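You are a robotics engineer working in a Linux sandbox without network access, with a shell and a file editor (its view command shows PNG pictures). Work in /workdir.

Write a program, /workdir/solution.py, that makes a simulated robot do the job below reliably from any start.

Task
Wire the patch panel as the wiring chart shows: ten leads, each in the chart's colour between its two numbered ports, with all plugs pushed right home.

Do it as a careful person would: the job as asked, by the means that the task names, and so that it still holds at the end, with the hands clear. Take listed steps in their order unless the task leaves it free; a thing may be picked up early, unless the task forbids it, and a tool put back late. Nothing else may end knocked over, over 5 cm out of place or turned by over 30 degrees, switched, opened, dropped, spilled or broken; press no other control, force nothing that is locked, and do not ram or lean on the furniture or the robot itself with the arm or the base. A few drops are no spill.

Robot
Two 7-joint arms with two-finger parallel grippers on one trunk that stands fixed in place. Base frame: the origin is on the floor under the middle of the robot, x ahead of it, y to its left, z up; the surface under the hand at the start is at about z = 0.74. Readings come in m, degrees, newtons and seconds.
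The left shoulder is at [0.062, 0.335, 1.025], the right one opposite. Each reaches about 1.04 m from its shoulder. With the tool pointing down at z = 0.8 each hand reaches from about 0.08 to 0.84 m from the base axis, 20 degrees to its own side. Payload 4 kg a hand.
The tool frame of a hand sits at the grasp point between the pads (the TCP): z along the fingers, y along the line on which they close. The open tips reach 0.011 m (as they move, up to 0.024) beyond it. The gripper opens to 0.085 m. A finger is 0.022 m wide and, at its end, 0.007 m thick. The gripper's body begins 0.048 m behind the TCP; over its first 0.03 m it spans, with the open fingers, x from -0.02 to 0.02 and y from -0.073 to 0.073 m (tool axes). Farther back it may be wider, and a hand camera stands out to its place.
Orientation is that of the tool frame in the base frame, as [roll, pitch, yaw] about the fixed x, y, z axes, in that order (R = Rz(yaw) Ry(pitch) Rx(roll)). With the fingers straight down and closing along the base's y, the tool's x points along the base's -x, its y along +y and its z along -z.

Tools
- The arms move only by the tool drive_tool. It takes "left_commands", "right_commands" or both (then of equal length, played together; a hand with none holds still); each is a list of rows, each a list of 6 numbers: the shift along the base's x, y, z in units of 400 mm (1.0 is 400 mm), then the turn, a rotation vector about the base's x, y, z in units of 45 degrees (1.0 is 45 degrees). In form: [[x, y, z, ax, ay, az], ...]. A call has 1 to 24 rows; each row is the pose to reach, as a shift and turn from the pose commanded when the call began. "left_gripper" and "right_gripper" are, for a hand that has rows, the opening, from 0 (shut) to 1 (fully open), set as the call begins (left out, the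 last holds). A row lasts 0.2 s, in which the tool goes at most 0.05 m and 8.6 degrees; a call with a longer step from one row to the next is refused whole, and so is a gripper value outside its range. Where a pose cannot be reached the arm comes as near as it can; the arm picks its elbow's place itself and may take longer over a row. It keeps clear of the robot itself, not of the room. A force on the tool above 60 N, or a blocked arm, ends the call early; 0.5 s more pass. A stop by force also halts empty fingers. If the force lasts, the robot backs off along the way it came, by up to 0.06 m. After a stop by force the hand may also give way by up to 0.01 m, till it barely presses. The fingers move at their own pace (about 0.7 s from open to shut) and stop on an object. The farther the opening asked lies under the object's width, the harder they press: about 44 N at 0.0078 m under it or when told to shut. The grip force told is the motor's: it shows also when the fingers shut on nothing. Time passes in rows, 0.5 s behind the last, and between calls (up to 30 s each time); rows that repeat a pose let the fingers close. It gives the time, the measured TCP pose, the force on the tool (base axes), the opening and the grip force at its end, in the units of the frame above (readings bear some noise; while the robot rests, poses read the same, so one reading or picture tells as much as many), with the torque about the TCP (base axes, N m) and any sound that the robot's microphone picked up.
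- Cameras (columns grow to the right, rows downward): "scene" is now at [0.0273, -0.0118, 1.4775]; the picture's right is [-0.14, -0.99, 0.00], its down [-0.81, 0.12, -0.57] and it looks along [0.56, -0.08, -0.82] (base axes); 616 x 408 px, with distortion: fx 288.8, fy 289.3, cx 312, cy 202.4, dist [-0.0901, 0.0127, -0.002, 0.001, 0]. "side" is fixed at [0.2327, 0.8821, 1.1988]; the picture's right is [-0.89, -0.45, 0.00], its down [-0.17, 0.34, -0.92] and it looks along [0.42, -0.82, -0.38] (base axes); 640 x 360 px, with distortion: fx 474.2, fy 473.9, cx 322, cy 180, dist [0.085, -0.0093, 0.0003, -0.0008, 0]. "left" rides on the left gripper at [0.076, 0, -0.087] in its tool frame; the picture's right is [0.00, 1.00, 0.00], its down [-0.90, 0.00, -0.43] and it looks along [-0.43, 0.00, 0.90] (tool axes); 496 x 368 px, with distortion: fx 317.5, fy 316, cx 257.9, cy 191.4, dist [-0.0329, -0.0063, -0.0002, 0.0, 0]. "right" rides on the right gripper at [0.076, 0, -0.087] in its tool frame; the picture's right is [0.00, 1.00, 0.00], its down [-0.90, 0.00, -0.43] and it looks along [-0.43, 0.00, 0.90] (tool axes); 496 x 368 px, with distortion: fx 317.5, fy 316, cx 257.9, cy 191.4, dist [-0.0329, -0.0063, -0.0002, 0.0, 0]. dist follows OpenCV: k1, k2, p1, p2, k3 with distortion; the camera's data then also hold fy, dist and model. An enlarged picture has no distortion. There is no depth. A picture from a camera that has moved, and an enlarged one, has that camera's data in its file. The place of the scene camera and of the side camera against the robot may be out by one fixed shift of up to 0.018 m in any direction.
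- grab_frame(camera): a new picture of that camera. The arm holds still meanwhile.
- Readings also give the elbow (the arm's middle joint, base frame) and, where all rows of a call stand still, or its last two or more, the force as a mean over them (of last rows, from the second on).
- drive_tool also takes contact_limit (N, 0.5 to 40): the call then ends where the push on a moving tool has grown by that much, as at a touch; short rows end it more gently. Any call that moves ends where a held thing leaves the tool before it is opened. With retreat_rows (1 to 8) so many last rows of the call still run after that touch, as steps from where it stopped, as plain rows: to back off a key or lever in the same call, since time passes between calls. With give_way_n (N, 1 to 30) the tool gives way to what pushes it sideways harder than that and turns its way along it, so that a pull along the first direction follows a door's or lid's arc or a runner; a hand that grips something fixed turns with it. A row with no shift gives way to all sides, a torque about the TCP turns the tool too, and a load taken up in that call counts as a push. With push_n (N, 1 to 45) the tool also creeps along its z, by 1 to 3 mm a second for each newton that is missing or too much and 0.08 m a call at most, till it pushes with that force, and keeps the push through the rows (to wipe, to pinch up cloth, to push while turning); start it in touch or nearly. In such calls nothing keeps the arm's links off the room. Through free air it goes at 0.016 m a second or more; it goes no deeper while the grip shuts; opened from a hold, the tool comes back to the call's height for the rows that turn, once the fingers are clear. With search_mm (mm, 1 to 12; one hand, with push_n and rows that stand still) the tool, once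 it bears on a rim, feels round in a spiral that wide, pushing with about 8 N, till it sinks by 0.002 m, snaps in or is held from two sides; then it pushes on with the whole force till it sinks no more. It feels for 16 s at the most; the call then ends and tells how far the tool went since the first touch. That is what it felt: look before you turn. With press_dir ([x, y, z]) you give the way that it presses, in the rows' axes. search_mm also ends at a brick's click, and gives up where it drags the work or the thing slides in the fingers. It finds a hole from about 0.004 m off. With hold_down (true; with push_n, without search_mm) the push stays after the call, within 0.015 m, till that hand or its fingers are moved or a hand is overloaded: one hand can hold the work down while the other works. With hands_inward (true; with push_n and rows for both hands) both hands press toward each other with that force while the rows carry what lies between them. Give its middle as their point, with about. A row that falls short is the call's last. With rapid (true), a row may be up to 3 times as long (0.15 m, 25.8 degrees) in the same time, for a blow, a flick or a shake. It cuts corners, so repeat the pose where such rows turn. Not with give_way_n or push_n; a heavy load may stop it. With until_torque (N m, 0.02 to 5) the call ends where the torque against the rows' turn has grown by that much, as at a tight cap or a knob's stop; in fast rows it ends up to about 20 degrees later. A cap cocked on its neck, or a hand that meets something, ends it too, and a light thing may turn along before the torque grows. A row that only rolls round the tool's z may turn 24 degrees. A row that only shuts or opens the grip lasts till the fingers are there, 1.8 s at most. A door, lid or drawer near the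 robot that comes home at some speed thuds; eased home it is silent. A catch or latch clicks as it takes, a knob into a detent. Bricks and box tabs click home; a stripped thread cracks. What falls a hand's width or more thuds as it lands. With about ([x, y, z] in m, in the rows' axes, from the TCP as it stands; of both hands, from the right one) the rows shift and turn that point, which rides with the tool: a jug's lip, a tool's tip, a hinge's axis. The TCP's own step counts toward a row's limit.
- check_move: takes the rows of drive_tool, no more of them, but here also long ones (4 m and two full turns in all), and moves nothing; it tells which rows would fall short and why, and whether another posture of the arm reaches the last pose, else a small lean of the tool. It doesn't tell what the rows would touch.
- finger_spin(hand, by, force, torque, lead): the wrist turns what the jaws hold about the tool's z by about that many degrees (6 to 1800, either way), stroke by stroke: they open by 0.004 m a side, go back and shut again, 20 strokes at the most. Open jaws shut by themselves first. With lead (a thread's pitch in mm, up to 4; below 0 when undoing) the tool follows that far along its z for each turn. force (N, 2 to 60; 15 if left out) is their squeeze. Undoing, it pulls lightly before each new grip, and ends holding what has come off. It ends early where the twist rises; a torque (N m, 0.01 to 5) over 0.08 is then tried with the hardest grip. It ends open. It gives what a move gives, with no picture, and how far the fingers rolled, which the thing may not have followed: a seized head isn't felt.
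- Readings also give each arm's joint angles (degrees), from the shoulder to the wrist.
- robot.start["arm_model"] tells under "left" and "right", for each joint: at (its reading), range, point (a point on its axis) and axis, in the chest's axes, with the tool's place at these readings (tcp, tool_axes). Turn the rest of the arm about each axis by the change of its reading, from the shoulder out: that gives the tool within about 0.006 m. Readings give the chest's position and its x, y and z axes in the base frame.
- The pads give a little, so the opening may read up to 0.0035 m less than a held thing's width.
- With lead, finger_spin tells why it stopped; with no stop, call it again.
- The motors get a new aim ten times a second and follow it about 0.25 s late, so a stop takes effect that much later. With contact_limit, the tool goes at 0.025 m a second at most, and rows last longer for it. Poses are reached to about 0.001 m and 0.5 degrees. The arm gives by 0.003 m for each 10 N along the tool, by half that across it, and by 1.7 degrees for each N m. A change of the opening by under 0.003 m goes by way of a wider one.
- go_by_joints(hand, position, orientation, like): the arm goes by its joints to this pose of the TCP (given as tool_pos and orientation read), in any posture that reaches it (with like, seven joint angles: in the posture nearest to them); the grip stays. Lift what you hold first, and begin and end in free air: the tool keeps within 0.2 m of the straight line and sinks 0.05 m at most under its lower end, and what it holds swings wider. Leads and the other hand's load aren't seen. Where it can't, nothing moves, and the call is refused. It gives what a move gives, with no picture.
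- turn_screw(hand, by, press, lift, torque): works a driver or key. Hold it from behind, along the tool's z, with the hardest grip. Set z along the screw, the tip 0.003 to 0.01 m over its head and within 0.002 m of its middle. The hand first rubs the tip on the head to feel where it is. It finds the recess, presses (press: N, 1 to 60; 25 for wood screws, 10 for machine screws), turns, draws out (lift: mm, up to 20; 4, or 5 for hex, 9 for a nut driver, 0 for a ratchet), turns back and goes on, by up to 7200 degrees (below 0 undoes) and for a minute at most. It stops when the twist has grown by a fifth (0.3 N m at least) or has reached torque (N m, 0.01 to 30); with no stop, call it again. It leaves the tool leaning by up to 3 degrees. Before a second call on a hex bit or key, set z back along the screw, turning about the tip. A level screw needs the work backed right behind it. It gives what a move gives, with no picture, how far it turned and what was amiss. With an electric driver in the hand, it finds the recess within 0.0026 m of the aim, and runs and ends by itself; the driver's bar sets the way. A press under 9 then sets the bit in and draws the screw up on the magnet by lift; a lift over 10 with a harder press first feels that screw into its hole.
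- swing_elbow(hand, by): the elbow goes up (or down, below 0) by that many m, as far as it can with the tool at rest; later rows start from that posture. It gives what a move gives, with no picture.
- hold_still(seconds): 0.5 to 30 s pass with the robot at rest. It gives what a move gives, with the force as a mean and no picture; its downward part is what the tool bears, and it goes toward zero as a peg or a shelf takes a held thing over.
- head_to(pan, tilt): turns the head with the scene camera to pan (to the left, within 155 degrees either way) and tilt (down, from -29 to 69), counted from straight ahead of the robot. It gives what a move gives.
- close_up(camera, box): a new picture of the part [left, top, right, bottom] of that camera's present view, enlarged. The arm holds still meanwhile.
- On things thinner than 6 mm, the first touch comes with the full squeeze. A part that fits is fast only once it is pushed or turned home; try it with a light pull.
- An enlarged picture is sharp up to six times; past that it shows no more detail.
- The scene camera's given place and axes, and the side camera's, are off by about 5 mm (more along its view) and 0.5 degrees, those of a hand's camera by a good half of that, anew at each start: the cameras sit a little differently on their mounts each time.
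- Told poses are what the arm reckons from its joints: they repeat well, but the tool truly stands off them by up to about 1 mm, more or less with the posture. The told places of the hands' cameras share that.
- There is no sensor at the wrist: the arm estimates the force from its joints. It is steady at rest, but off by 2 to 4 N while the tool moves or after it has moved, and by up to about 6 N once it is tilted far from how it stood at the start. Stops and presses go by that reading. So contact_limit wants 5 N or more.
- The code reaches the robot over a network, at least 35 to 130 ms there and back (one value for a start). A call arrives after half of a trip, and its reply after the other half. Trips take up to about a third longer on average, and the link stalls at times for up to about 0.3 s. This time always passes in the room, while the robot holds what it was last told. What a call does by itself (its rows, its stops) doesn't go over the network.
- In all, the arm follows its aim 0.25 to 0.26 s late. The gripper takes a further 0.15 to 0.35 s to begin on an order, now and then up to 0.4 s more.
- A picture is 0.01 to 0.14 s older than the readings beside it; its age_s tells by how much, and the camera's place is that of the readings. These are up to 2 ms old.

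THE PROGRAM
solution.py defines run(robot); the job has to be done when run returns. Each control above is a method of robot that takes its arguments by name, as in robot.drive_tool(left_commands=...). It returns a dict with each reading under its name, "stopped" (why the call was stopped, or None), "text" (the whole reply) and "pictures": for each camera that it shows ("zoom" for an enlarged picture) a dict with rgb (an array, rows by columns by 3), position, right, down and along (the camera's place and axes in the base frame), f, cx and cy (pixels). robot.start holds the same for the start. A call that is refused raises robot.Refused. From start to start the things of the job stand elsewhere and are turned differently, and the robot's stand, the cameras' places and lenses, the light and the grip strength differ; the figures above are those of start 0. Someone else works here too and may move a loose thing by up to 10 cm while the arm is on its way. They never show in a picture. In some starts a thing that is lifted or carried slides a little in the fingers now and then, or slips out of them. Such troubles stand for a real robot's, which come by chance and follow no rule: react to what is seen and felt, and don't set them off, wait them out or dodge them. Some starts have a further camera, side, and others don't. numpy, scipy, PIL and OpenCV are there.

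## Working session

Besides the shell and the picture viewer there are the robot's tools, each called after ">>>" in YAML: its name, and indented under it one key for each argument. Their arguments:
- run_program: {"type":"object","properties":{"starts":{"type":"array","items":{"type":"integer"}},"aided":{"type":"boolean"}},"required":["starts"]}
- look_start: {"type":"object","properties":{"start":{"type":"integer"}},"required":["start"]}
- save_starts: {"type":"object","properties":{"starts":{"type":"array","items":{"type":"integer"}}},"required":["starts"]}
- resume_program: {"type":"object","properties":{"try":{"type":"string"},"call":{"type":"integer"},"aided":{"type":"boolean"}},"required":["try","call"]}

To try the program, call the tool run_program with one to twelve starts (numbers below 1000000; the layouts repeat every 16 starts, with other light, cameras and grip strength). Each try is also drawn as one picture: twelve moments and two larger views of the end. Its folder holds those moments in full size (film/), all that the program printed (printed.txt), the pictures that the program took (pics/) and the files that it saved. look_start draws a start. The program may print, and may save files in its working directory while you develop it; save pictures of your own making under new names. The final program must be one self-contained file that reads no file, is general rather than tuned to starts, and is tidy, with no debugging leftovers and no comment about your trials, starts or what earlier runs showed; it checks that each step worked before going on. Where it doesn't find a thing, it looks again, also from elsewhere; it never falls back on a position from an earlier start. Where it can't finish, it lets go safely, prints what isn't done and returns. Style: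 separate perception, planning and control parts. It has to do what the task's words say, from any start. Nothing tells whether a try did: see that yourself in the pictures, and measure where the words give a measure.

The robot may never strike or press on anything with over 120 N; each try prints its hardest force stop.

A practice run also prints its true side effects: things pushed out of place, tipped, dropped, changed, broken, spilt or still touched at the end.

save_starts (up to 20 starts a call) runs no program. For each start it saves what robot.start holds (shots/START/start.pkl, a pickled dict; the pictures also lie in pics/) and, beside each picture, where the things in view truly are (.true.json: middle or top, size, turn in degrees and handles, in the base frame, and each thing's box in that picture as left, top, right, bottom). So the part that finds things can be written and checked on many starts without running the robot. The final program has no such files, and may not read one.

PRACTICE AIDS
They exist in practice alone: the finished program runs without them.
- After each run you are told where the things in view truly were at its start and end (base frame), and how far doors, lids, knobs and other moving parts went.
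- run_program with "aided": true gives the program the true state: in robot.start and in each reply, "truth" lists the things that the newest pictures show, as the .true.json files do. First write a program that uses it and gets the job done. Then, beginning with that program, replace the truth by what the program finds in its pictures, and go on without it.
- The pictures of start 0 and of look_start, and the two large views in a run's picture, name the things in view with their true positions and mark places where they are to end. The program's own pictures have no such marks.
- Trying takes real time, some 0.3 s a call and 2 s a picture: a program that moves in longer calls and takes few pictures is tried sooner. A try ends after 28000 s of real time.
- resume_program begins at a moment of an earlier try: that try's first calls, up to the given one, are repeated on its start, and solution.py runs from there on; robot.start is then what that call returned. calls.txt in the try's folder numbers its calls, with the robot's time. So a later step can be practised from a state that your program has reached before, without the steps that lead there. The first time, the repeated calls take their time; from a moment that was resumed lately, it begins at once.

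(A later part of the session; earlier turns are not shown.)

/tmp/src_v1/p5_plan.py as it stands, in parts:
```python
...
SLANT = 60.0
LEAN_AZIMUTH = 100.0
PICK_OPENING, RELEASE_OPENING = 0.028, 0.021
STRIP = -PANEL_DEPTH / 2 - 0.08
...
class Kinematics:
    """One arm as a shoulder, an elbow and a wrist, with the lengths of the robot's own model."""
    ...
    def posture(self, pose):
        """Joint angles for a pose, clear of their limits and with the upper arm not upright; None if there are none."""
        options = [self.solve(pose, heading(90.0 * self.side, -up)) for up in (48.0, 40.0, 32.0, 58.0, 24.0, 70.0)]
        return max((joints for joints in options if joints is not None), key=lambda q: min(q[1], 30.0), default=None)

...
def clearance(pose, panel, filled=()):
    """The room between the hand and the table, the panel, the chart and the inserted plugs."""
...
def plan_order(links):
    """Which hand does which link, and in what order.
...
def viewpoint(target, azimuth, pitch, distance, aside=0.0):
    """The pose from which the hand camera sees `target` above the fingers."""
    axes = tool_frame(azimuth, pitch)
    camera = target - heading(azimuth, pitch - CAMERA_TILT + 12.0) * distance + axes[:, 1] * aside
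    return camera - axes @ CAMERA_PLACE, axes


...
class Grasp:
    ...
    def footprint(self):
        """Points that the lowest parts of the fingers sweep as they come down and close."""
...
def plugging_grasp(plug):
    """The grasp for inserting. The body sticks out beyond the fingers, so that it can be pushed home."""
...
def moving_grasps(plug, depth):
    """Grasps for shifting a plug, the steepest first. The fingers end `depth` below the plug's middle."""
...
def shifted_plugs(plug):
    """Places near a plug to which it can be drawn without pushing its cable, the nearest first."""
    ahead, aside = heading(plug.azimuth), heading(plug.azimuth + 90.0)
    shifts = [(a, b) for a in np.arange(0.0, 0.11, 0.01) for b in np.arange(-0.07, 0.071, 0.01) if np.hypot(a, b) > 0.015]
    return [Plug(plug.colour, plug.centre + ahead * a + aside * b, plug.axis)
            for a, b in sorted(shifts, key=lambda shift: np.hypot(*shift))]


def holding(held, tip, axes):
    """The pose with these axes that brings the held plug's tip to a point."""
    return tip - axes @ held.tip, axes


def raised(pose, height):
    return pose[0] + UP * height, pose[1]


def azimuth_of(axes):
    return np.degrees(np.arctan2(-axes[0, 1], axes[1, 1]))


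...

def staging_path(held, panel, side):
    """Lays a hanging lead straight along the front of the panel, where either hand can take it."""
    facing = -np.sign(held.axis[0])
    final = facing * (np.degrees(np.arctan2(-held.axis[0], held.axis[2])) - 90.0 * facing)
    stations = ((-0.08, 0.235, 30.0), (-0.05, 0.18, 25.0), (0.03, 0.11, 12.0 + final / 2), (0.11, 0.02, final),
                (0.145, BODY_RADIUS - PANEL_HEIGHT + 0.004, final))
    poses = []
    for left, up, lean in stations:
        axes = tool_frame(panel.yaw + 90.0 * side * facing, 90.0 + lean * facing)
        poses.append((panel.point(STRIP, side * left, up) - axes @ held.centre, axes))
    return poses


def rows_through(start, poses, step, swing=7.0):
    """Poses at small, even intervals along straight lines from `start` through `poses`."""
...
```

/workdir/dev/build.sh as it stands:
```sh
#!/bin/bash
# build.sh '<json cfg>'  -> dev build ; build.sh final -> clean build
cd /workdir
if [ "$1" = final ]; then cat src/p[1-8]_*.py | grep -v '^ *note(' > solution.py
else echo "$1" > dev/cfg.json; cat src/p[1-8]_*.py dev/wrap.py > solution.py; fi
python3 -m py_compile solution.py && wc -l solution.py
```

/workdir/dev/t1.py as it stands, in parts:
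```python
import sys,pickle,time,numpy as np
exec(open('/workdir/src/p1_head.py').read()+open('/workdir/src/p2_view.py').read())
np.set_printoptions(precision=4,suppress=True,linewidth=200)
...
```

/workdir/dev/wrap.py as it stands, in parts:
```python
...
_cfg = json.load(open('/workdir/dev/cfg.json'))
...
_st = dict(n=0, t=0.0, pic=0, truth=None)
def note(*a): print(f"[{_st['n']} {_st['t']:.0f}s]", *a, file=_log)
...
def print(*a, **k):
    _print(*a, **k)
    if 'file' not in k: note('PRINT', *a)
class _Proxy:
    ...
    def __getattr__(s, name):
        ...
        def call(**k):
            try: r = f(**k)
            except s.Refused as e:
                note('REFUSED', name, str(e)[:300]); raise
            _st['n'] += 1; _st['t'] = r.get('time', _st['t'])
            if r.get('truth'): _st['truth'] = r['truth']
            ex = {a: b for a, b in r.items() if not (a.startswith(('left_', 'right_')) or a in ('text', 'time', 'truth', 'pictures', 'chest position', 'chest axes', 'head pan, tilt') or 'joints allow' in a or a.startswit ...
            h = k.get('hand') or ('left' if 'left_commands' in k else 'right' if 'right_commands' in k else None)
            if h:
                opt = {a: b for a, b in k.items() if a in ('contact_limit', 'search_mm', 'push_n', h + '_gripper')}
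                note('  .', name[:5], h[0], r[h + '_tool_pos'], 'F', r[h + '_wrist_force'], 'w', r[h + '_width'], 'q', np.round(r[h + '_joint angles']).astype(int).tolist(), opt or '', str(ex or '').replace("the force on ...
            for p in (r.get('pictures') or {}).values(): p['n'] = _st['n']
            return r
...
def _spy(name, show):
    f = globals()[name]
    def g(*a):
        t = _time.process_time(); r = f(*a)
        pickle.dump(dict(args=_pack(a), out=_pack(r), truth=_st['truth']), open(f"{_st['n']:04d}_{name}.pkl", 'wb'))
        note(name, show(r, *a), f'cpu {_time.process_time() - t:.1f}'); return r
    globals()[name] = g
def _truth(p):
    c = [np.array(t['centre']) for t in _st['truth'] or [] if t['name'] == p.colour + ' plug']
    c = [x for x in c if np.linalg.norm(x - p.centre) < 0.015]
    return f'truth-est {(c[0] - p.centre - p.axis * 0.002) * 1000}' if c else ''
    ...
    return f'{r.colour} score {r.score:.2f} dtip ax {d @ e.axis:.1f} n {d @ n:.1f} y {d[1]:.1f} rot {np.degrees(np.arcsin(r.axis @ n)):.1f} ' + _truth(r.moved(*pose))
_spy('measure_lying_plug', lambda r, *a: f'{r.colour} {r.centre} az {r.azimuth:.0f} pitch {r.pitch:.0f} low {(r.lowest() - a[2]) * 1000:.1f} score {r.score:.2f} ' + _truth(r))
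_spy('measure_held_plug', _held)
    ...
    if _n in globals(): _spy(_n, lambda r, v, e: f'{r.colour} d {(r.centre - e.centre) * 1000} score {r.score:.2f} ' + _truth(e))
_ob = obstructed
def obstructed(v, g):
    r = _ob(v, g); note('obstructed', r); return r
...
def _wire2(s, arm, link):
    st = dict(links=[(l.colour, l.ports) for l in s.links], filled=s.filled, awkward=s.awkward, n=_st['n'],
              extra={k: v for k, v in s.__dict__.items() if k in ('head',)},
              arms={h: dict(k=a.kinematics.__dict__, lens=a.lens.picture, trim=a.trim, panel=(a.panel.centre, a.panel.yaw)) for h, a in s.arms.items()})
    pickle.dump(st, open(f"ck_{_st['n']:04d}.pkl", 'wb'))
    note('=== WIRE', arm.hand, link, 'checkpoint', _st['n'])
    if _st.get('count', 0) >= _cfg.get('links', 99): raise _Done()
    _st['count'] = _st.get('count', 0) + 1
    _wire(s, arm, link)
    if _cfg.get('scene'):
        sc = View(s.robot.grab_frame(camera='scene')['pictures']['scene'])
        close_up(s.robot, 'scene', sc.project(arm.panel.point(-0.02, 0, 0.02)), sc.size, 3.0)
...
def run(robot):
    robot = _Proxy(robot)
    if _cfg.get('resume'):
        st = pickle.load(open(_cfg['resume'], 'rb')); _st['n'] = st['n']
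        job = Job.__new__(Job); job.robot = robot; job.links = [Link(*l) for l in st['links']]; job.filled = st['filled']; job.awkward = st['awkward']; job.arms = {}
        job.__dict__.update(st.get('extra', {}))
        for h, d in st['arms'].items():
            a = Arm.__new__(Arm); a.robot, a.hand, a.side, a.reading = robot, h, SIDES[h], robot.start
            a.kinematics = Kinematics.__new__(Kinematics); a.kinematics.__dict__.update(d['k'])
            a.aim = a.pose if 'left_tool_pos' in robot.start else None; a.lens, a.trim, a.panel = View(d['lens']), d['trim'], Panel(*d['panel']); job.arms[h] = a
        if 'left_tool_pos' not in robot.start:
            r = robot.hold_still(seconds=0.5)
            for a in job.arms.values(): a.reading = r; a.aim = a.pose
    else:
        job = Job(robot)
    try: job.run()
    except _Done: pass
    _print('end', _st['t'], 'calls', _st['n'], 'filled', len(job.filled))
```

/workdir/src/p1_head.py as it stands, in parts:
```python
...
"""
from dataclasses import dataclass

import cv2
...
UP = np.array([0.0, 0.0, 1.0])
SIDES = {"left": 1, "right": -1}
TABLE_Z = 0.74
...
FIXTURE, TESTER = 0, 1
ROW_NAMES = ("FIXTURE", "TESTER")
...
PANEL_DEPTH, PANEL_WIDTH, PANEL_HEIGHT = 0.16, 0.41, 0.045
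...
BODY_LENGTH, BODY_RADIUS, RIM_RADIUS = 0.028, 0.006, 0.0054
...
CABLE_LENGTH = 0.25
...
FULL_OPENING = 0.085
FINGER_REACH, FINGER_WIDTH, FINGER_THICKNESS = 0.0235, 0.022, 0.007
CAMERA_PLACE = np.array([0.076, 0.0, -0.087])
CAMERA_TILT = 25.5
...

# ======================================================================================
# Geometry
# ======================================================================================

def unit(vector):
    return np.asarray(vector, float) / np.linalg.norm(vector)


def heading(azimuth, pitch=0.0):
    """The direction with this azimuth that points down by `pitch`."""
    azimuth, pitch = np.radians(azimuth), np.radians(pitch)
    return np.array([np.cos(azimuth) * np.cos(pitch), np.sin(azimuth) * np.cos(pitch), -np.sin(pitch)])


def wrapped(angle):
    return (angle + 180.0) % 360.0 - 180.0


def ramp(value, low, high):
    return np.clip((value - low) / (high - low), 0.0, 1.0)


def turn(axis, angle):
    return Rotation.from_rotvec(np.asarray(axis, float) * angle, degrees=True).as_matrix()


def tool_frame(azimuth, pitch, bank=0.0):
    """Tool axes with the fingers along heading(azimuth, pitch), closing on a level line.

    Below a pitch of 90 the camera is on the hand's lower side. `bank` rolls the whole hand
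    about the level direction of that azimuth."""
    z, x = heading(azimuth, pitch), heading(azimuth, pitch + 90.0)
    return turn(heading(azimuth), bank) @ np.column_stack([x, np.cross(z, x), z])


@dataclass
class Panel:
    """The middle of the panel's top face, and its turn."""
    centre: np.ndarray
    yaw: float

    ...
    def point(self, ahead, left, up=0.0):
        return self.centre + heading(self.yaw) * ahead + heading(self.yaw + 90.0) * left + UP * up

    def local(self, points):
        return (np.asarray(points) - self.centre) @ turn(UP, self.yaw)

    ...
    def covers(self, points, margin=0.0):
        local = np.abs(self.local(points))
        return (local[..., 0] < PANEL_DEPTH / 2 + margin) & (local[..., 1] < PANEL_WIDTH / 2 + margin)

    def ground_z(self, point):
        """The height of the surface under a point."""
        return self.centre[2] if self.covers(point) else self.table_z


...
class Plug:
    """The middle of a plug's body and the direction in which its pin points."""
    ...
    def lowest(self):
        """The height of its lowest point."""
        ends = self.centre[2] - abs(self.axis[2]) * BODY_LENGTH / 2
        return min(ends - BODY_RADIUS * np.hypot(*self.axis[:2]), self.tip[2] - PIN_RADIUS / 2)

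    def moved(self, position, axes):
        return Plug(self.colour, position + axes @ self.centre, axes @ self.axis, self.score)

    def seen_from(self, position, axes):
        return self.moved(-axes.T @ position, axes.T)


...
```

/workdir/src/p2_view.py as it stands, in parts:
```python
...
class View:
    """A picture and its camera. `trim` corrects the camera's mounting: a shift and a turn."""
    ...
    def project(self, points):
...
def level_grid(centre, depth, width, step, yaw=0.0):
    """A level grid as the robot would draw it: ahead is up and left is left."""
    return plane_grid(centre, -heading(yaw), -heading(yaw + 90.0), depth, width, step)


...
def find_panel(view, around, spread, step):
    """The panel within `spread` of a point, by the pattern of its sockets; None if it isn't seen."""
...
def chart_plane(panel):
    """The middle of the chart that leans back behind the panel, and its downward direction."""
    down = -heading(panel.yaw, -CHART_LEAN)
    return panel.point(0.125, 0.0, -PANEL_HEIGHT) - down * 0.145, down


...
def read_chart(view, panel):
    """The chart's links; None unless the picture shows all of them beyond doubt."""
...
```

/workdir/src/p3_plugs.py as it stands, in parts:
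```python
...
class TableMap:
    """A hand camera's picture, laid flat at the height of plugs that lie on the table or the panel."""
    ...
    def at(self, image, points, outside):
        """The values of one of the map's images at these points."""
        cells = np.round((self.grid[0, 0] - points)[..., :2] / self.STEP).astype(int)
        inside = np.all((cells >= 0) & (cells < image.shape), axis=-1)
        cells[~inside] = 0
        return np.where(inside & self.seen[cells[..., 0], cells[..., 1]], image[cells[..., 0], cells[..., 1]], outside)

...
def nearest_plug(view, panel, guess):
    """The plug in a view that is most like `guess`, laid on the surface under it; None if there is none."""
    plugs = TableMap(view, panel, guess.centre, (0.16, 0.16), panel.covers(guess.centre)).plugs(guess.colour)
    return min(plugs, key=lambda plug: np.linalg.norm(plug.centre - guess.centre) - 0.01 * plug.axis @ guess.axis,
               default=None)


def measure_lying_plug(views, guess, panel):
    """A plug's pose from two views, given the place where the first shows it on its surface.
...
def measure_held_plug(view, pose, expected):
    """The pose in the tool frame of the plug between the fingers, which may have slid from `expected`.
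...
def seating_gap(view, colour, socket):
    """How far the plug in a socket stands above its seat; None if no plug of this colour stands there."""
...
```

```bash
cd /workdir && cat > /tmp/ed.py <<'E'
def sub(path, old, new, count=1):
    s=open(path).read(); assert s.count(old)>=1,(path,old[:60]); open(path,'w').write(s.replace(old,new,count))
def cut(path, start, end, new):
    s=open(path).read(); i=s.index(start); j=s.index(end,i) if end else len(s); open(path,'w').write(s[:i]+new+s[j:])
E
cp /tmp/ed.py dev/ed.py; python3 - <<'E'
exec(open('/workdir/dev/ed.py').read())
p='src/p1_head.py'
sub(p,"from dataclasses import dataclass\n","from contextlib import suppress\nfrom dataclasses import dataclass\n")
p='src/p5_plan.py'
cut(p,'def azimuth_of(axes):','def staging_path(','''def backed(pose, distance, height):
    """A pose drawn back along the fingers and raised."""
    return pose[0] - pose[1][:, 2] * distance + UP * height, pose[1]


def lowest_finger(pose):
    """The height of the fingers' lowest corner."""
    return pose[0][2] + pose[1][2, 2] * FINGER_REACH - abs(pose[1][2, 0]) * FINGER_WIDTH / 2


def slant_of(held):
    return np.degrees(np.arctan2(-held.axis[0], held.axis[2]))


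def lift_paths(pose, held, panel, side):
    """Ways to lift a lead and let it hang over the strip in front of the panel; the later need less reach."""
    left = np.clip(panel.local(pose[0])[1], -0.33, 0.33)
    for pitch in (85.0, 70.0):
        axes = tool_frame(np.degrees(np.arctan2(-pose[1][0, 1], pose[1][1, 1])), pitch)
        for shift in np.linspace(0.0, 0.2 * side - left, 5):
            yield [raised(pose, 0.03), (pose[0] + heading(panel.yaw + 90.0) * shift / 2 + UP * 0.16, axes),
                   holding(held, panel.point(STRIP, left + shift, 0.245), axes)]


def laying_path(held, panel, port, side):
    """Takes a hanging lead towards a TESTER socket so that its other plug comes to lie in front of the panel."""
    left = panel.local(panel.socket(TESTER, port))[1]
    stations = ((STRIP, 0.14, 0.245, 110.0, 85.0, 0.0), (STRIP + 0.005, 0.11, 0.215, 90.0, 115.0, 10.0),
                (STRIP + 0.01, 0.10, 0.185, 85.0, 145.0, 20.0), (STRIP + 0.05, 0.085, 0.115, 85.0, 150.0, 20.0),
                (-0.035, 0.08, 0.055, 92.0, 150.0, 10.0))
    return [holding(held, panel.point(ahead, left + side * aside, up),
                    tool_frame(panel.yaw + side * azimuth, pitch, -side * bank))
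            for ahead, aside, up, azimuth, pitch, bank in stations]


def closing_path(pose, held, panel, port, side):
    """Takes a lead's second plug from where it lies to the panel's front edge, turning its pin down."""
    left = panel.local(panel.socket(FIXTURE, port))[1]
    stations = ((-0.125, 0.04, 0.02, 120.0, 100.0), (-0.11, 0.025, 0.025, 102.0, 135.0))
    lift = 0.05 if panel.covers(pose[0], 0.02) else 0.025
    return [raised(pose, lift)] + [
        holding(held, panel.point(ahead, left + side * aside, up), tool_frame(panel.yaw + side * azimuth, pitch))
        for ahead, aside, up, azimuth, pitch in stations]


def entry_points(panel, row, port, side):
    """The way of a pin to a socket, from the place where the hold on the plug is checked.

    Finished leads arch sideways over the TESTER row. The plug comes in low from the free side,
    so that it pushes them aside and does not press one down onto the socket."""
    ahead, left, _ = panel.local(panel.socket(row, port))
    stations = (((-0.045, 0.075, 0.022), (-0.012, 0.065, 0.007), (0.0, 0.03, 0.006)) if row == TESTER
                else ((-0.055, 0.015, 0.025), (0.0, 0.0, 0.014)))
    return [panel.point(ahead + a, left + side * b, up) for a, b, up in (*stations, (0.0, 0.0, 0.006))]


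def upright(held, tip, panel, side):
    """The pose that points the held plug straight down, with its tip at a point."""
    pitch = 90.0 + np.clip(slant_of(held), SLANT - 20.0, SLANT + 6.0)
    return holding(held, tip, tool_frame(panel.yaw + side * LEAN_AZIMUTH, pitch))


def insertable(held, panel):
    """Whether a held plug can be set upright with enough of its pin below the fingers."""
    tip = np.zeros(3)
    return -23.0 < slant_of(held) - SLANT < 11.0 and lowest_finger(upright(held, tip, panel, 1)) > 0.009


def handy_paths(pose, held, panel, anchor, side):
    """Ways to lay a half-plugged lead's free plug where it is easy to take: in front of the panel and along it."""
    plug = held.moved(*pose)
    ahead, left, _ = panel.local(anchor)
    wanted = wrapped(panel.yaw + 110.0 * side - plug.azimuth)
    height = panel.centre[2] + 0.06 if panel.covers(plug.centre, 0.03) else plug.centre[2] + 0.025
    above = raised(pose, max(0.01, height - plug.centre[2]))
    level = turn(np.cross(UP, heading(plug.azimuth)), np.clip(plug.pitch, 0.0, 20.0) - plug.pitch)
    for share in (1.0, 0.6, 0.3, 0.0):
        for axes in (turn(UP, wanted * share) @ level @ pose[1], turn(UP, wanted * share) @ pose[1]):
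            centre = panel.point(-0.14, left + side * (0.05 if ahead > 0 else 0.13))
            goal = centre - axes @ held.centre, axes
            goal = raised(goal, panel.table_z + 0.001 - min(held.moved(*goal).lowest(), lowest_finger(goal)))
            yield [above, raised(goal, above[0][2] - goal[0][2]), goal]


''')
sub(p,"final = facing * (np.degrees(np.arctan2(-held.axis[0], held.axis[2])) - 90.0 * facing)","final = facing * slant_of(held) - 90.0")
open('src/p7_control.py','w').write('''# ======================================================================================
# Control
# ======================================================================================

class Setback(Exception):
    """A step has not worked."""


def close_up(robot, camera, pixel, size, zoom):
    half = size / zoom / 2
    middle = np.clip(pixel, half, size - half)
    return robot.close_up(camera=camera, box=[*(middle - half).tolist(), *(middle + half).tolist()])["pictures"]["zoom"]


class Arm:
    """One arm with its gripper and its camera."""

    def __init__(self, robot, hand):
        self.robot, self.hand, self.side = robot, hand, SIDES[hand]
        self.kinematics = Kinematics(robot.start, hand)
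        self.reading = robot.start
        self.lens = View(robot.start["pictures"][hand])
        self.aim = self.pose      # the pose that the arm is told to hold: the next rows count from it
        self.trim = np.zeros(6)   # the correction of its camera's mounting
        self.panel = None         # the panel as this arm has measured it
        self.held = None          # the plug in its fingers, in the tool frame
        self.snapped = False      # whether a plug has been heard to snap in

    def read(self, name):
        return self.reading[f"{self.hand}_{name}"]

    @property
    def pose(self):
        axes = Rotation.from_euler("xyz", self.read("orientation"), degrees=True).as_matrix()
        return np.array(self.read("tool_pos")), axes

    def reaches(self, *poses):
        return all(self.kinematics.posture(pose) is not None for pose in poses)

    def take_reply(self, reply, goal):
        """Takes in the reply to a move; True if it ended at its goal."""
        self.reading = reply
        self.snapped |= "snap" in str(reply.get("heard"))
        arrived = not reply["stopped"] and np.linalg.norm(self.pose[0] - goal[0]) < 0.003
        self.aim = goal if arrived else self.pose
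        return arrived

    def check_stop(self):
        if self.reading["stopped"]:
            raise Setback(f"the {self.hand} arm was stopped ({self.reading['stopped'].split(';')[0]})")

    def drive(self, poses, opening=None, **options):
        """One call of the robot's drive through these poses; True if it ended at the last."""
        position, axes = self.aim
        rows = [[*(place - position) / 0.4, *Rotation.from_matrix(goal @ axes.T).as_rotvec(degrees=True) / 45.0]
                for place, goal in poses]
        options[f"{self.hand}_commands"] = np.array(rows).tolist()
        if opening is not None:
            options[f"{self.hand}_gripper"] = opening / FULL_OPENING
        return self.take_reply(self.robot.drive_tool(**options), poses[-1])

    def move(self, *poses, opening=None, step=0.03, rest=1):
        """Moves through free air along straight lines."""
        rows = rows_through(self.aim, list(poses), step) + [poses[-1]] * rest
        for first in range(0, len(rows), 24):
            part = rows[first:first + 24]
            if not self.drive(part, opening):
                self.check_stop()
                self.drive(rows_through(self.aim, part[-1:], step)[:24])
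                self.check_stop()
            if np.linalg.norm(self.pose[0] - part[-1][0]) > 0.012:
                raise Setback(f"the {self.hand} arm fell short of its aim")

    def swing(self, pose):
        """Moves by the joints into a posture with room to move on; False if the robot finds no way."""
        joints = self.kinematics.posture(pose)
        like = {} if joints is None else {"like": joints.tolist()}
        orientation = Rotation.from_matrix(pose[1]).as_euler("xyz", degrees=True).tolist()
        try:
            reply = self.robot.go_by_joints(hand=self.hand, position=pose[0].tolist(), orientation=orientation, **like)
        except self.robot.Refused:
            return False
        self.take_reply(reply, pose)
        self.check_stop()
        return True

    def travel(self, pose):
        """Goes a long way, high above the work."""
        if not self.swing(pose):
            halfway = (self.aim[0] + pose[0]) / 2, tool_frame(180.0, 90.0)
            if not self.swing(halfway):
                self.move(halfway)
            if not self.swing(pose):
                self.move(pose)

    def rise(self, height):
        if self.aim[0][2] < height - 0.005:
            self.move(raised(self.aim, height - self.aim[0][2]), rest=0)

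    def go(self, pose, opening=None):
        """Goes straight to a pose that is near, or else up, across and down."""
        joints = self.kinematics.posture(pose)
        if (joints is None or np.abs(joints - self.read("joint angles")).max() > 35.0
                or np.linalg.norm((pose[0] - self.aim[0])[:2]) > 0.11):
            height = TABLE_Z + PANEL_HEIGHT + 0.125
            self.rise(height)
            self.travel(raised(pose, max(0.0, height - pose[0][2])))
        self.move(pose, opening=opening)

    def feel(self, pose, limit):
        """Moves slowly towards a pose until something resists; True if it did."""
        return not self.drive(rows_through(self.aim, [pose], 0.004)[:24], contact_limit=limit)

    def press(self, force, **options):
        """Pushes straight down with this force."""
        self.drive([self.aim] * 4, push_n=force, press_dir=[0.0, 0.0, -1.0], **options)
        self.aim = self.pose

    def holds_plug(self):
        return -0.0025 < self.read("width") - 2 * BODY_RADIUS < 0.0015 and self.read("grasp_force") > 10.0

    def close_on(self, held):
        self.drive([self.aim], 0.0)
        if not self.holds_plug():
            raise Setback("the fingers did not close on the plug alone")
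        self.held = held

    def release(self, opening):
        self.held = None
        self.drive([self.aim], opening)

    def look(self, target=None, zoom=1.0):
        """A picture from the hand's camera, enlarged round a point if one is given."""
        if target is None:
            return View(self.robot.grab_frame(camera=self.hand)["pictures"][self.hand], self.trim)
        position, axes = self.pose
        x, y, z = (target - position - axes @ CAMERA_PLACE) @ axes @ turn([0, 1, 0], -CAMERA_TILT)
        pixel = self.lens.middle + self.lens.focal * [y / z, -x / z]
        return View(close_up(self.robot, self.hand, pixel, self.lens.size, zoom), self.trim)


@dataclass
class Seat:
    """A plug in its socket: its colour, the hand's pose as it pushed, and what is known of the push."""
    colour: str
    pose: tuple
    pushes: int = 0
    snapped: bool = False
    home: bool = False


class Job:
    """The wiring, step by step."""

    # Where a loose plug is looked for: ahead of and outward from the panel's middle, and the camera's distance.
    ZONES = {"side": (-0.09, 0.36, 0.40), "front": (-0.13, 0.06, 0.34), "panel": (-0.03, 0.06, 0.34),
             "back": (0.08, 0.38, 0.36)}

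    def __init__(self, robot):
        self.robot = robot
        self.troubles = (Setback, robot.Refused)
        self.arms = {hand: Arm(robot, hand) for hand in SIDES}
        self.links = []
        self.seats = {}      # the filled sockets, by row and port
        self.tried = []      # where plugs were tried for the present link
        self.zone = "side"   # where its lead is most likely to be

    def other(self, arm):
        return next(other for other in self.arms.values() if other is not arm)

    def usable(self, arm, *poses):
        return arm.reaches(*poses) and all(clearance(pose, arm.panel, self.seats) > 0.0 for pose in poses)

    def park(self, arm):
        arm.go((np.array([0.40, 0.5 * arm.side, 1.08]), tool_frame(180.0, 115.0)))

    def stand_aside(self, arm):
        """Keeps an idle arm on its own side, out of the other's way."""
        if arm.panel.local(arm.pose[0])[1] * arm.side < 0.3 or arm.pose[0][2] < arm.panel.centre[2] + 0.1:
            ahead, outward, distance = self.ZONES["side"]
            pose = self.outlook(arm, arm.panel.point(ahead, outward * arm.side, -PANEL_HEIGHT), distance)
            self.park(arm) if pose is None else arm.go(pose)

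    # ---- getting to know the bench --------------------------------------------------

    def survey(self):
        """Finds the panel and reads the chart with the head's camera."""
        panel = None
        for pan, tilt in ((5.0, 50.0), (0.0, 42.0), (18.0, 52.0), (-15.0, 52.0), (5.0, 60.0)):
            self.robot.head_to(pan=pan, tilt=tilt)
            scene = View(self.robot.grab_frame(camera="scene")["pictures"]["scene"])
            panel = find_panel(scene, (0.56, 0.05), (0.22, 0.35), 0.002)
            for zoom in (2.5, 2.0) if panel else ():
                picture = close_up(self.robot, "scene", scene.project(chart_plane(panel)[0]), scene.size, zoom)
                self.links = read_chart(View(picture), panel) or []
                if self.links:
                    return panel
        raise Setback("the chart could not be read" if panel else "the panel was not found")

    def calibrate(self, arm, rough):
        """Measures the panel and the hand camera's mounting from three sides."""
        for distance in (0.33, 0.37, 0.30):
            arm.go(viewpoint(rough.point(0.0, 0.02 * arm.side), rough.yaw + 180.0, 115.0, distance))
            first = arm.look()
            panel = find_panel(first, rough.centre, (0.06, 0.06), 0.0015)
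            if panel is None:
                continue
            pictures = [first.picture]
            panel, trim, _ = calibrate(pictures, panel, np.zeros(6))
            for left, pitch in ((0.09, 105.0), (0.13, 150.0)):
                pose = panel.point(-0.015, left * arm.side, 0.085), tool_frame(panel.yaw + 95.0 * arm.side, pitch)
                arm.go(pose) if len(pictures) == 1 else arm.move(pose)
                pictures.append(arm.look().picture)
            for _ in range(2):
                panel, trim, counts = calibrate(pictures, panel, trim)
            if min(counts) >= 6:
                arm.panel, arm.trim = panel, trim
                return
        raise Setback(f"the {arm.hand} camera did not see the sockets")

    def prepare(self):
        for arm in self.arms.values():
            arm.rise(1.08)
            self.park(arm)
        rough = self.survey()
        for arm in self.arms.values():
            self.calibrate(arm, rough)
            self.stand_aside(arm)

    # ---- finding plugs --------------------------------------------------------------

    def viewpoints(self, arm, target, azimuth, distance, asides, pitches):
        """The first set of viewpoints for a target that the arm can take; None if there is none."""
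        options = ([viewpoint(target, azimuth, pitch, distance + further, aside) for aside in asides]
                   for further in (0.0, 0.04, 0.08) for pitch in pitches)
        return next((poses for poses in options if self.usable(arm, *poses)), None)

    def outlook(self, arm, target, distance, azimuth=180.0):
        poses = self.viewpoints(arm, target, arm.panel.yaw + azimuth, distance, [0.0], (100.0, 90.0, 80.0, 70.0))
        return poses and poses[0]

    def candidates(self, arm, colour, ahead, left, distance, azimuth=180.0):
        """What looks like unplugged plugs of this colour round a place, and the map that shows them."""
        target = arm.panel.point(ahead, left, -PANEL_HEIGHT)
        pose = self.outlook(arm, target, distance, azimuth)
        if pose is None:
            return [], None
        arm.go(pose, PICK_OPENING)
        table = TableMap(arm.look(), arm.panel, target, (distance * 1.1, distance * 1.4), arm.panel.covers(target))
        taken = [arm.panel.socket(*place) for place, seat in self.seats.items() if seat.colour == colour]
        return [plug for plug in table.plugs(colour)
                if all(np.linalg.norm(plug.centre - socket) > 0.02 for socket in taken)], table

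    def inspect(self, arm, guess):
        """Measures a plug from close by; returns it with the views, or None if there is no plug to take."""
        azimuth = guess.azimuth + (0.0 if abs(wrapped(guess.azimuth - 180.0)) < 110.0 else 180.0)
        pitches = (90.0, 80.0, 100.0, 70.0, 112.0, 125.0)
        poses = (self.viewpoints(arm, guess.centre, azimuth, 0.19, (0.03, -0.03), pitches)
                 or self.viewpoints(arm, guess.centre, 180.0, 0.19, (0.03, -0.03), pitches))
        if poses is None:
            return None
        arm.go(poses[0])
        first = arm.look(guess.centre, 2.0)
        guess = nearest_plug(first, arm.panel, guess)
        if guess is None:
            return None
        arm.move(poses[1])
        views = first, arm.look(guess.centre, 2.5)
        plug = measure_lying_plug(views, guess, arm.panel)
        return (plug, views) if plug.score > 0.55 and abs(plug.pitch) < 70.0 else None

    def tries_at(self, plug, radius=0.012):
        return sum(np.linalg.norm(plug.centre - place) < radius for place in self.tried)

    def awkwardness(self, arm, plug, table):
        crowding = table.at(table.clutter, plugging_grasp(plug).footprint(), 0.0).mean()
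        wrist_turn = abs(wrapped(plug.azimuth - 160.0 * arm.side)) / 180.0
        return 0.4 * self.tries_at(plug, 0.03) + 0.7 * wrist_turn + crowding - plug.score

    def find_loose_plug(self, arm, colour):
        """Looks in the likeliest zone, then everywhere else.

        Returns the arm that found a plug, the plug, its views and the map round it."""
        other = self.other(arm)
        places = [(arm, "side"), (arm, "front"), (other, "side"), (other, "front"),
                  (arm, "panel"), (other, "panel"), (arm, "back"), (other, "back")]
        places.sort(key=lambda place: place != (arm, self.zone))
        for looker, zone in places + places:
            self.stand_aside(self.other(looker))
            ahead, outward, distance = self.ZONES[zone]
            for _ in range(3):
                plugs, table = self.candidates(looker, colour, ahead, outward * looker.side, distance)
                plugs = [plug for plug in plugs if self.tries_at(plug) < 4]
                if not plugs:
                    break
                guess = min(plugs, key=lambda plug: self.awkwardness(looker, plug, table))
                found = self.inspect(looker, guess)
                if found:
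                    return looker, *found, table
                self.tried += [guess.centre] * 2
        raise Setback(f"no loose {colour} lead was found")

    def find_free_end(self, arm, colour, anchor):
        """The free plug of the lead whose other plug is in the socket `anchor`, with its views."""
        left = arm.panel.local(anchor)[1]
        likeliest = arm.panel.point(-0.14, left + 0.03 * arm.side, -PANEL_HEIGHT)
        for ahead, outward, distance, azimuth in ((-0.14, 0.03, 0.22, 145.0), (-0.14, 0.0, 0.34, 180.0),
                                                  (-0.04, 0.0, 0.24, 110.0), (-0.10, 0.15, 0.34, 180.0),
                                                  (-0.02, 0.0, 0.30, 180.0), (-0.11, -0.02, 0.26, 100.0)):
            place = np.clip(left + outward * arm.side, -0.2, 0.2) if ahead > -0.08 else left + outward * arm.side
            plugs, _ = self.candidates(arm, colour, ahead, place, distance, azimuth * arm.side)
            for guess in sorted(plugs, key=lambda plug: np.linalg.norm(plug.centre - likeliest) - 0.2 * plug.score)[:3]:
                found = np.linalg.norm(guess.centre - anchor) < CABLE_LENGTH + 0.04 and self.inspect(arm, guess)
                if found:
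                    return found
        raise Setback("the lead's free plug was not found")

    # ---- taking and moving plugs ----------------------------------------------------

    def grip(self, arm, grasp):
        """Comes down on a lying plug and closes the fingers on it."""
        self.tried.append(grasp.plug.centre)
        arm.move(raised(grasp.pose, 0.04), raised(grasp.pose, 0.013), opening=PICK_OPENING)
        if arm.feel(grasp.pose, 9.0) and arm.pose[0][2] > grasp.pose[0][2] + 0.0012:
            raise Setback("something lies under the fingers")
        arm.close_on(grasp.held)

    def put_down(self, arm, pose):
        arm.move(raised(pose, 0.008))
        arm.feel(pose, 8.0)
        arm.release(PICK_OPENING)
        arm.move(raised(arm.aim, 0.05), rest=0)

    def lift_path(self, arm, pose, held):
        return next((path for path in lift_paths(pose, held, arm.panel, arm.side) if arm.reaches(*path)), None)

    def handy_path(self, arm, pose, held, anchor):
        paths = handy_paths(pose, held, arm.panel, anchor, arm.side)
        return next((path for path in paths if arm.reaches(*path) and self.usable(arm, path[-1])), None)

    def lift(self, arm):
        path = self.lift_path(arm, arm.aim, arm.held)
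        if path is None:
            raise Setback(f"the {arm.hand} arm cannot lift the lead from there")
        self.zone = "front"
        arm.move(*path, rest=0)

    def stage(self, arm):
        """Lays the held lead out in front of the panel."""
        self.lift(arm)
        path = staging_path(arm.held, arm.panel, arm.side)
        arm.travel(path[0])
        arm.move(path[0], rest=4)
        arm.move(*path[1:-1], step=0.02, rest=0)
        self.put_down(arm, raised(path[-1], -0.003))

    def lay_handy(self, arm, anchor):
        """Lays the held end of a half-plugged lead where it is easy to take."""
        path = self.handy_path(arm, arm.aim, arm.held, anchor)
        if path is None:
            raise Setback(f"the {arm.hand} arm cannot lay the plug down")
        arm.move(*path[:-1], step=0.015, rest=0)
        self.put_down(arm, path[-1])

    def free_place(self, arm, grasp, table):
        """The pose that puts a gripped plug where it can be taken for inserting; None if there is none nearby."""
        plug = grasp.plug
        for place in shifted_plugs(plug):
            goal, pose = plugging_grasp(place), (grasp.pose[0] + place.centre - plug.centre, grasp.pose[1])
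            patch = level_grid(place.centre, 0.06, 0.058, 0.002, place.azimuth).reshape(-1, 3)
            offsets = patch - plug.centre
            own = (np.abs(offsets @ heading(plug.azimuth + 90.0)) < 0.009) & (offsets @ plug.axis < 0.03)
            if (table.at(table.surface, patch, False).all() and table.at(table.clutter, patch[~own], 1.0).max() < 0.4
                    and self.usable(arm, goal.pose, pose)):
                return pose
        return None

    def choose_grasp(self, arm, plug, views, can_carry):
        """The grasp for inserting if there is room for it, or else one for shifting the plug; and which it is."""
        def possible(grasp):
            return self.usable(arm, grasp.pose, raised(grasp.pose, 0.04)) and can_carry(grasp)

        grasp, tries = plugging_grasp(plug), self.tries_at(plug)
        crowded = obstructed(views, grasp)
        if not crowded and tries < 2 and possible(grasp):
            return grasp, True
        depth = 0.0017 + 0.0007 * (tries % 3) if crowded or tries else 0.0045
        for grasp in moving_grasps(plug, depth):
            if possible(grasp):
                return grasp, False
        self.tried += [plug.centre] * 2
        raise Setback(f"the {arm.hand} hand cannot get at the plug")

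    def take_lead(self, arm, colour):
        """Grips a loose lead of this colour by one plug, first moving it if it lies badly or out of reach."""
        for _ in range(5):
            holder, plug, views, table = self.find_loose_plug(arm, colour)
            grasp, ready = self.choose_grasp(holder, plug, views,
                                             lambda grasp: self.lift_path(holder, grasp.pose, grasp.held))
            shift = holder is arm and not ready and self.tries_at(plug) < 3 and not arm.panel.covers(plug.centre)
            nearby = self.free_place(arm, grasp, table) if shift else None
            self.grip(holder, grasp)
            if holder is arm and ready:
                return
            if nearby is None:
                self.stage(holder)
            else:
                arm.move(raised(grasp.pose, 0.02), raised(nearby, 0.02), step=0.015, rest=0)
                self.put_down(arm, nearby)
        raise Setback(f"the {colour} lead could not be taken")

    def take_free_end(self, arm, colour, anchor):
        """Grips the free plug of a half-plugged lead, first moving it if it lies badly."""
        for _ in range(4):
            plug, views = self.find_free_end(arm, colour, anchor)
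            grasp, ready = self.choose_grasp(arm, plug, views,
                                             lambda grasp: self.handy_path(arm, grasp.pose, grasp.held, anchor))
            self.grip(arm, grasp)
            if ready:
                return
            self.lay_handy(arm, anchor)
        raise Setback("the lead's free plug could not be taken")

    # ---- plugging in ----------------------------------------------------------------

    def check_hold(self, arm):
        """Measures where the plug now is in the fingers."""
        if not arm.holds_plug():
            raise Setback("the plug has left the fingers")
        held = measure_held_plug(arm.look(arm.held.moved(*arm.pose).centre, 4.0), arm.pose, arm.held)
        if held.score > 1.2:
            arm.held = held
        if held.score <= 1.2 or not insertable(held, arm.panel):
            raise Setback("the plug has slid too far in the fingers")

    def insert(self, arm, row, port):
        """Brings the held plug's pin into a socket, pushes and lets go."""
        def tip_at(point):
            return upright(arm.held, point, arm.panel, arm.side)

        socket = arm.panel.socket(row, port)
        waiting, *approach = entry_points(arm.panel, row, port, arm.side)
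        for search in (4.0, 6.0, 8.0):
            arm.move(tip_at(waiting))
            self.check_hold(arm)
            arm.move(*map(tip_at, approach), step=0.015)
            arm.snapped = False
            if arm.feel(tip_at(socket - UP * 0.007), 9.0):
                arm.press(15.0, search_mm=search)
            if arm.holds_plug() and arm.held.moved(*arm.pose).tip[2] < socket[2] - 0.004:
                note("entered", row, port, ((arm.held.moved(*arm.pose).tip - socket) * 1000).round(1))
                self.seats[row, port] = Seat(arm.held.colour, arm.pose)
                self.push(arm, self.seats[row, port])
                return
            arm.move(raised(arm.aim, 0.02), rest=0)
        raise Setback("the pin did not find the socket")

    def push(self, arm, seat):
        arm.held = None
        arm.press(26.0 + 3.0 * min(seat.pushes, 2))
        seat.pose, seat.pushes, seat.snapped = arm.pose, seat.pushes + 1, seat.snapped or arm.snapped
        arm.release(RELEASE_OPENING)

    def secure(self, arm, row, port):
        """Looks at a plug in its socket, and pushes it again with a fresh grip until it is right home.

        One that still stands proud may have a cable under it; it is drawn out and put in anew."""
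        socket = arm.panel.socket(row, port)
        for attempt in range(5):
            seat = self.seats[row, port]
            arm.go(backed(seat.pose, 0.05, 0.015), RELEASE_OPENING)
            gap = seating_gap(arm.look(socket + UP * 0.015, 3.0), seat.colour, socket)
            if gap is None:
                arm.move(backed(seat.pose, 0.06, 0.04))
                gap = seating_gap(arm.look(socket + UP * 0.015, 3.0), seat.colour, socket)
            if gap is None:
                del self.seats[row, port]
                raise Setback(f"the plug did not stay in {ROW_NAMES[row]} {port}")
            # A black plug is measured less exactly, so it must also have snapped and had a second push.
            seat.home = gap < 0.003 and seat.snapped and seat.pushes > 1 if seat.colour == "black" else gap < 0.0007
            if seat.home:
                return
            gap = max(gap, 0.0)
            pose = raised(seat.pose, socket[2] + gap + 0.005 - lowest_finger(seat.pose))
            arm.move(backed(pose, 0.03, 0.003), pose, step=0.015)
            arm.close_on(Plug(seat.colour, socket + UP * (gap + BODY_LENGTH / 2), -UP).seen_from(*arm.pose))
            arm.snapped = False
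            if attempt == 2:
                del self.seats[row, port]
                arm.move(raised(arm.aim, 0.025), step=0.005)
                self.insert(arm, row, port)
            else:
                self.push(arm, seat)
        raise Setback(f"the plug in {ROW_NAMES[row]} {port} will not go home")

    # ---- whole links ----------------------------------------------------------------

    def anchor(self, arm, link):
        """The socket that holds one end of the link's lead; None if both ends are loose."""
        rows = [row for row in (TESTER, FIXTURE) if (row, link.ports[row]) in self.seats]
        return arm.panel.socket(rows[0], link.ports[rows[0]]) if rows else None

    def bring_plug(self, arm, link, row):
        """Fetches the plug for one end of a link and carries it to the panel."""
        anchor = self.anchor(arm, link)
        if anchor is None:
            self.take_lead(arm, link.colour)
            self.stand_aside(self.other(arm))
            self.lift(arm)
            path = laying_path(arm.held, arm.panel, link.ports[row], arm.side)
            arm.travel(path[0])
            arm.move(*path[:3], rest=3)
            arm.move(*path[3:], step=0.02, rest=0)
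        else:
            self.take_free_end(arm, link.colour, anchor)
            arm.move(*closing_path(arm.aim, arm.held, arm.panel, link.ports[row], arm.side), step=0.02, rest=0)

    def connect(self, arm, link):
        """Does what is left to do of a link. The first plug is looked at again once the second is in."""
        for row in (TESTER, FIXTURE):
            place = row, link.ports[row]
            if place not in self.seats:
                self.bring_plug(arm, link, row)
                self.insert(arm, *place)
            if not self.seats[place].home:
                self.secure(arm, *place)
                if row == TESTER:
                    arm.move(backed(arm.aim, 0.04, 0.045), rest=0)
        self.secure(arm, TESTER, link.ports[TESTER])
        arm.move(backed(arm.aim, 0.04, 0.045), rest=0)

    def recover(self, arm, link):
        """Lays down what the hand still holds, opens the fingers and lifts them clear."""
        def loaded():
            return arm.held is not None and arm.read("width") > 0.002

        anchor = self.anchor(arm, link)
        with suppress(*self.troubles):
            if loaded():
                self.stage(arm) if anchor is None else self.lay_handy(arm, anchor)
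        with suppress(*self.troubles):
            if loaded():
                arm.move(raised(arm.aim, min(0.0, arm.panel.ground_z(arm.aim[0]) + 0.05 - lowest_finger(arm.aim))))
        with suppress(*self.troubles):
            if arm.read("width") < 0.02 or arm.pose[0][2] < arm.panel.centre[2] + 0.1:
                arm.release(PICK_OPENING)
                arm.move(backed(arm.aim, 0.04, 0.02), rest=0)

    def wire(self, arm, link):
        self.tried, self.zone = [], "side"
        for _ in range(8):
            try:
                self.connect(arm, link)
                return
            except self.troubles as trouble:
                print(f"{link}: {trouble}")
                for each in self.arms.values():
                    self.recover(each, link)

    def is_done(self, link):
        return all(place in self.seats and self.seats[place].home for place in enumerate(link.ports))

    def run(self):
        try:
            if not self.links:
                self.prepare()
        except self.troubles as trouble:
            print(f"Not done: nothing is wired, because {trouble}.")
        else:
            for hand, link in plan_order(self.links):
                if not self.is_done(link):
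                    self.wire(self.arms[hand], link)
            missing = [link for link in self.links if not self.is_done(link)]
            print("\\n".join(f"Not done: {link}." for link in missing) or "All ten leads are wired and pushed home.")
        for arm in self.arms.values():
            with suppress(*self.troubles):
                self.park(arm)


def run(robot):
    Job(robot).run()
''')
p='dev/wrap.py'
cut(p,"_spy('measure_lying_plug'","_ob = obstructed",'''_spy('measure_lying_plug', lambda r, *a: f'{r.colour} {r.centre} az {r.azimuth:.0f} pitch {r.pitch:.0f} low {(r.lowest() - a[2].table_z) * 1000:.1f} score {r.score:.2f} ' + _truth(r))
_spy('measure_held_plug', _held)
_spy('seating_gap', lambda r, v, c, s: f'{c} {None if r is None else round(r * 1000, 1)} ' + _truth(Plug(c, s + UP * 0.014, -UP)))
''')
sub(p,"filled=s.filled, awkward=s.awkward, n=_st['n'],","seats={k: v.__dict__ for k, v in s.seats.items()}, n=_st['n'],")
sub(p,"job.filled = st['filled']; job.awkward = st['awkward']; job.arms = {}","job.seats = {k: Seat(**v) for k, v in st['seats'].items()}; job.troubles = (Setback, robot.Refused); job.arms = {}")
sub(p,"a.robot, a.hand, a.side, a.reading = robot, h, SIDES[h], robot.start","a.robot, a.hand, a.side, a.reading, a.held, a.snapped = robot, h, SIDES[h], robot.start, None, False")
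sub(p,"len(job.filled)","len(job.seats)")
sub(p,"note('REFUSED', name, str(e)[:300]); raise","_st['n'] += _cfg.get('count_refused', 0); note('REFUSED', name, str(e)[:300]); raise")
E
grep -n -i -B1 -A1 refus runs/012_start0/calls.txt | cut -c1-160 | head; sed -n '210,218p' runs/012_start0/calls.txt | cut -c1-120; tail -2 runs/012_start0/calls.txt | cut -c1-100; tail -3 runs/012_start0/log.txt | cut -c1-100
```

```text
210 365.0 s drive_tool
211 366.4 s drive_tool
212 367.6 s drive_tool
213 370.6 s drive_tool
214 372.1 s drive_tool
215 373.1 s drive_tool
216 379.6 s go_by_joints
217 380.6 s drive_tool
218 380.6 s grab_frame
589 971.6 s go_by_joints
590 972.6 s drive_tool
[588 969s]   . drive l [0.4003, 0.4995, 1.0802] F [-1.7, -2.4, 2.9] w 0.0216 q [-101, 47, -120, 108,
[589 972s]   . go_by r [0.4, -0.4999, 1.0804] F [-1.1, 2.3, -1.0] w 0.0275 q [-102, 47, -120, 109, 5
[590 973s]   . drive r [0.4, -0.4999, 1.0804] F [-1.2, 2.3, -1.2] w 0.0275 q [-102, 47, -120, 109, 5
```

```bash
cd /workdir && cat > /tmp/t.py <<'E'
exec(open('/workdir/dev/lib.py').read())
start=pickle.load(open('/workdir/shots/0/start.pkl','rb'))
class R: start=start; Refused=ValueError
job=Job(R)
import collections
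for xc,yc in ((0.477,-0.07),(0.477,0.2),(0.637,-0.07),(0.637,0.2),(0.53,0.08)):
    P=Panel(np.array([xc,yc,0.785]),0.0)
    for hand,port,filled in (('left',3,range(5,13)),('left',1,range(3,13)),('left',7,[]),('right',8,[6]),('right',12,range(6,12))):
        arm=job.arms[hand]; arm.panel=P; s=arm.side; job.seats={(0,p):None for p in filled}; job.seats[1,port]=None
        anchor=P.socket(1,port); left=P.local(anchor)[1]; out=''
        for ahead,dl,az,pitch,up in ((-0.14,0.03,145,28,-0.03),(-0.16,0.06,137,5,-0.039),(-0.15,0,180,3,-0.039),(-0.14,-0.05,220,10,-0.037),(-0.12,-0.08,260,0,-0.039),(-0.11,0.1,80,0,-0.039),(-0.065,0.03,150,10,0.008),(0.0,0.08,100,0,0.006),(-0.12,0.03,20,0,-0.039)):
            plug=Plug('red',P.point(ahead,left+s*dl,up),heading(az*s,pitch))
            can=lambda g: job.usable(arm,g.pose,raised(g.pose,0.04)) and job.handy_path(arm,g.pose,g.held,anchor)
            if can(plugging_grasp(plug)): out+=' direct '; continue
            g=next((g for g in moving_grasps(plug,0.0045) if can(g)),None)
            if g is None: out+=' NONE   '; continue
            path=job.handy_path(arm,g.pose,g.held,anchor); q=g.held.moved(*path[-1]); q2=Plug('red',np.r_[q.centre[:2],0.746],heading(q.azimuth))
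            out+=f' {q.azimuth*s:4.0f}{"ok" if can(plugging_grasp(q2)) else "??"} '
        print(xc,yc,hand[0],f'{port:2d}',out)
    for hand in SIDES:
        arm=job.arms[hand]; s=arm.side; job.seats={}; out=''
        for ahead,l,az in ((-0.16,0.135,90),(-0.16,-0.145,-90),(-0.19,0.25,180),(-0.08,0.5,160),(-0.05,0.3,200),(-0.2,0.55,200),(-0.13,0,180),(0.15,0.3,0)):
            plug=Plug('red',P.point(ahead,l*s,-0.039),heading(az*s))
            can=lambda g: job.usable(arm,g.pose,raised(g.pose,0.04)) and job.lift_path(arm,g.pose,g.held)
            out+=' direct' if can(plugging_grasp(plug)) else ' move  ' if any(can(g) for g in moving_grasps(plug,0.0045)) else ' NONE  '
        print('   loose',hand[0],out)
E
python3 /tmp/t.py
```

```text
0.477 -0.07 l  3  direct  direct  direct  direct   110ok    98ok  direct  direct  direct 
0.477 -0.07 l  1  direct  direct  direct  direct   110ok  direct  direct  direct  direct 
0.477 -0.07 l  7  direct  direct  direct  direct   110ok  NONE    direct  direct  direct 
0.477 -0.07 r  8  direct  direct  direct  direct   110ok  NONE    direct  direct  direct 
0.477 -0.07 r 12  direct   110ok  direct  direct   110ok  direct  direct  direct   110ok 
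   loose l  direct direct direct direct direct direct direct direct
   loose r  direct direct direct direct direct direct direct direct
0.477 0.2 l  3  direct  direct  direct  direct   110ok   110ok  direct  direct   110ok 
0.477 0.2 l  1  direct  direct  direct  direct   110ok  direct  direct  direct   110ok 
0.477 0.2 l  7  direct  direct  direct  direct   110ok  NONE    direct  direct   110ok 
0.477 0.2 r  8  direct  direct  direct  direct   110ok  NONE    direct   110ok  direct 
0.477 0.2 r 12  direct   110ok  direct  direct   110ok  direct  direct  direct  direct 
   loose l  direct direct direct direct direct direct direct direct
   loose r  direct direct direct direct direct direct direct direct
0.637 -0.07 l  3  direct  direct  direct  direct   110ok   110ok  direct  direct  direct 
0.637 -0.07 l  1  direct  direct  direct  direct   110ok  direct  direct  direct  direct 
0.637 -0.07 l  7  direct  direct  direct  direct   110??  NONE     110??   110??  direct 
0.637 -0.07 r  8  direct  direct  direct  direct   110ok  NONE    direct  direct  direct 
0.637 -0.07 r 12  direct   110ok  direct  direct   110ok  direct  direct  direct  direct 
   loose l  direct direct direct direct direct direct move   direct
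   loose r  direct direct direct direct direct direct direct direct
0.637 0.2 l  3  direct  direct  direct  direct   110ok   110ok  direct  direct  direct 
0.637 0.2 l  1  direct  direct  direct  direct   110ok  direct  direct  direct  direct 
0.637 0.2 l  7  direct  direct  direct  direct   110ok  NONE    direct  direct  direct 
0.637 0.2 r  8  direct   110??   110??  direct   110??  NONE     110??   110??  direct 
0.637 0.2 r 12  direct   110ok  direct  direct   110ok  direct   110ok   110ok  direct 
   loose l  direct direct direct move   direct direct direct direct
   loose r  direct direct direct direct direct direct move   direct
0.53 0.08 l  3  direct  direct  direct  direct   110ok   110ok  direct  direct   110ok 
0.53 0.08 l  1  direct  direct  direct  direct   110ok  direct  direct  direct   110ok 
0.53 0.08 l  7  direct  direct  direct  direct   110ok  NONE    direct  direct  direct 
0.53 0.08 r  8  direct  direct  direct  direct   110ok  NONE    direct  direct  direct 
0.53 0.08 r 12  direct   110ok  direct  direct   110ok  direct  direct  direct  direct 
   loose l  direct direct direct direct direct direct direct direct
   loose r  direct direct direct direct direct direct direct direct
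```

```bash
cd /workdir && cat > /tmp/t.py <<'E'
exec(open('/workdir/dev/lib.py').read())
for s in range(16):
    f=f'/workdir/shots/{s}/start.pkl'
    if not os.path.exists(f): print(s,'none'); continue
    st=pickle.load(open(f,'rb')); P=find_panel(View(st['pictures']['scene']),(0.56,0.05),(0.22,0.35),0.002)
    print(s, None if P is None else (P.centre[:2].round(3),P.yaw), end=' | ')
E
python3 /tmp/t.py; dev/build.sh '{"scene":0}'
```

```text
0 (array([ 0.575, -0.018]), np.float64(-1.0)) | 1 (array([0.58 , 0.132]), np.float64(0.0)) | 2 (array([0.534, 0.068]), np.float64(0.0)) | 3 (array([0.518, 0.084]), np.float64(0.0)) | 4 (array([0.576, 0.132]), np.float64(0.0)) | 5 (array([0.534, 0.126]), np.float64(0.0)) | 6 None | 7 (array([0.58 , 0.044]), np.float64(0.0)) | 8 (array([0.53, 0.17]), np.float64(0.0)) | 9 (array([0.598, 0.074]), np.float64(0.0)) | 10 (array([0.616, 0.144]), np.float64(0.0)) | 11 (array([0.478, 0.026]), np.float64(0.0)) | 12 (array([0.534, 0.178]), np.float64(0.0)) | 13 (array([0.55 , 0.144]), np.float64(-1.0)) | 14 (array([0.576, 0.19 ]), np.float64(0.0)) | 15 (array([0.572, 0.178]), np.float64(0.0)) | 1561 solution.py
```

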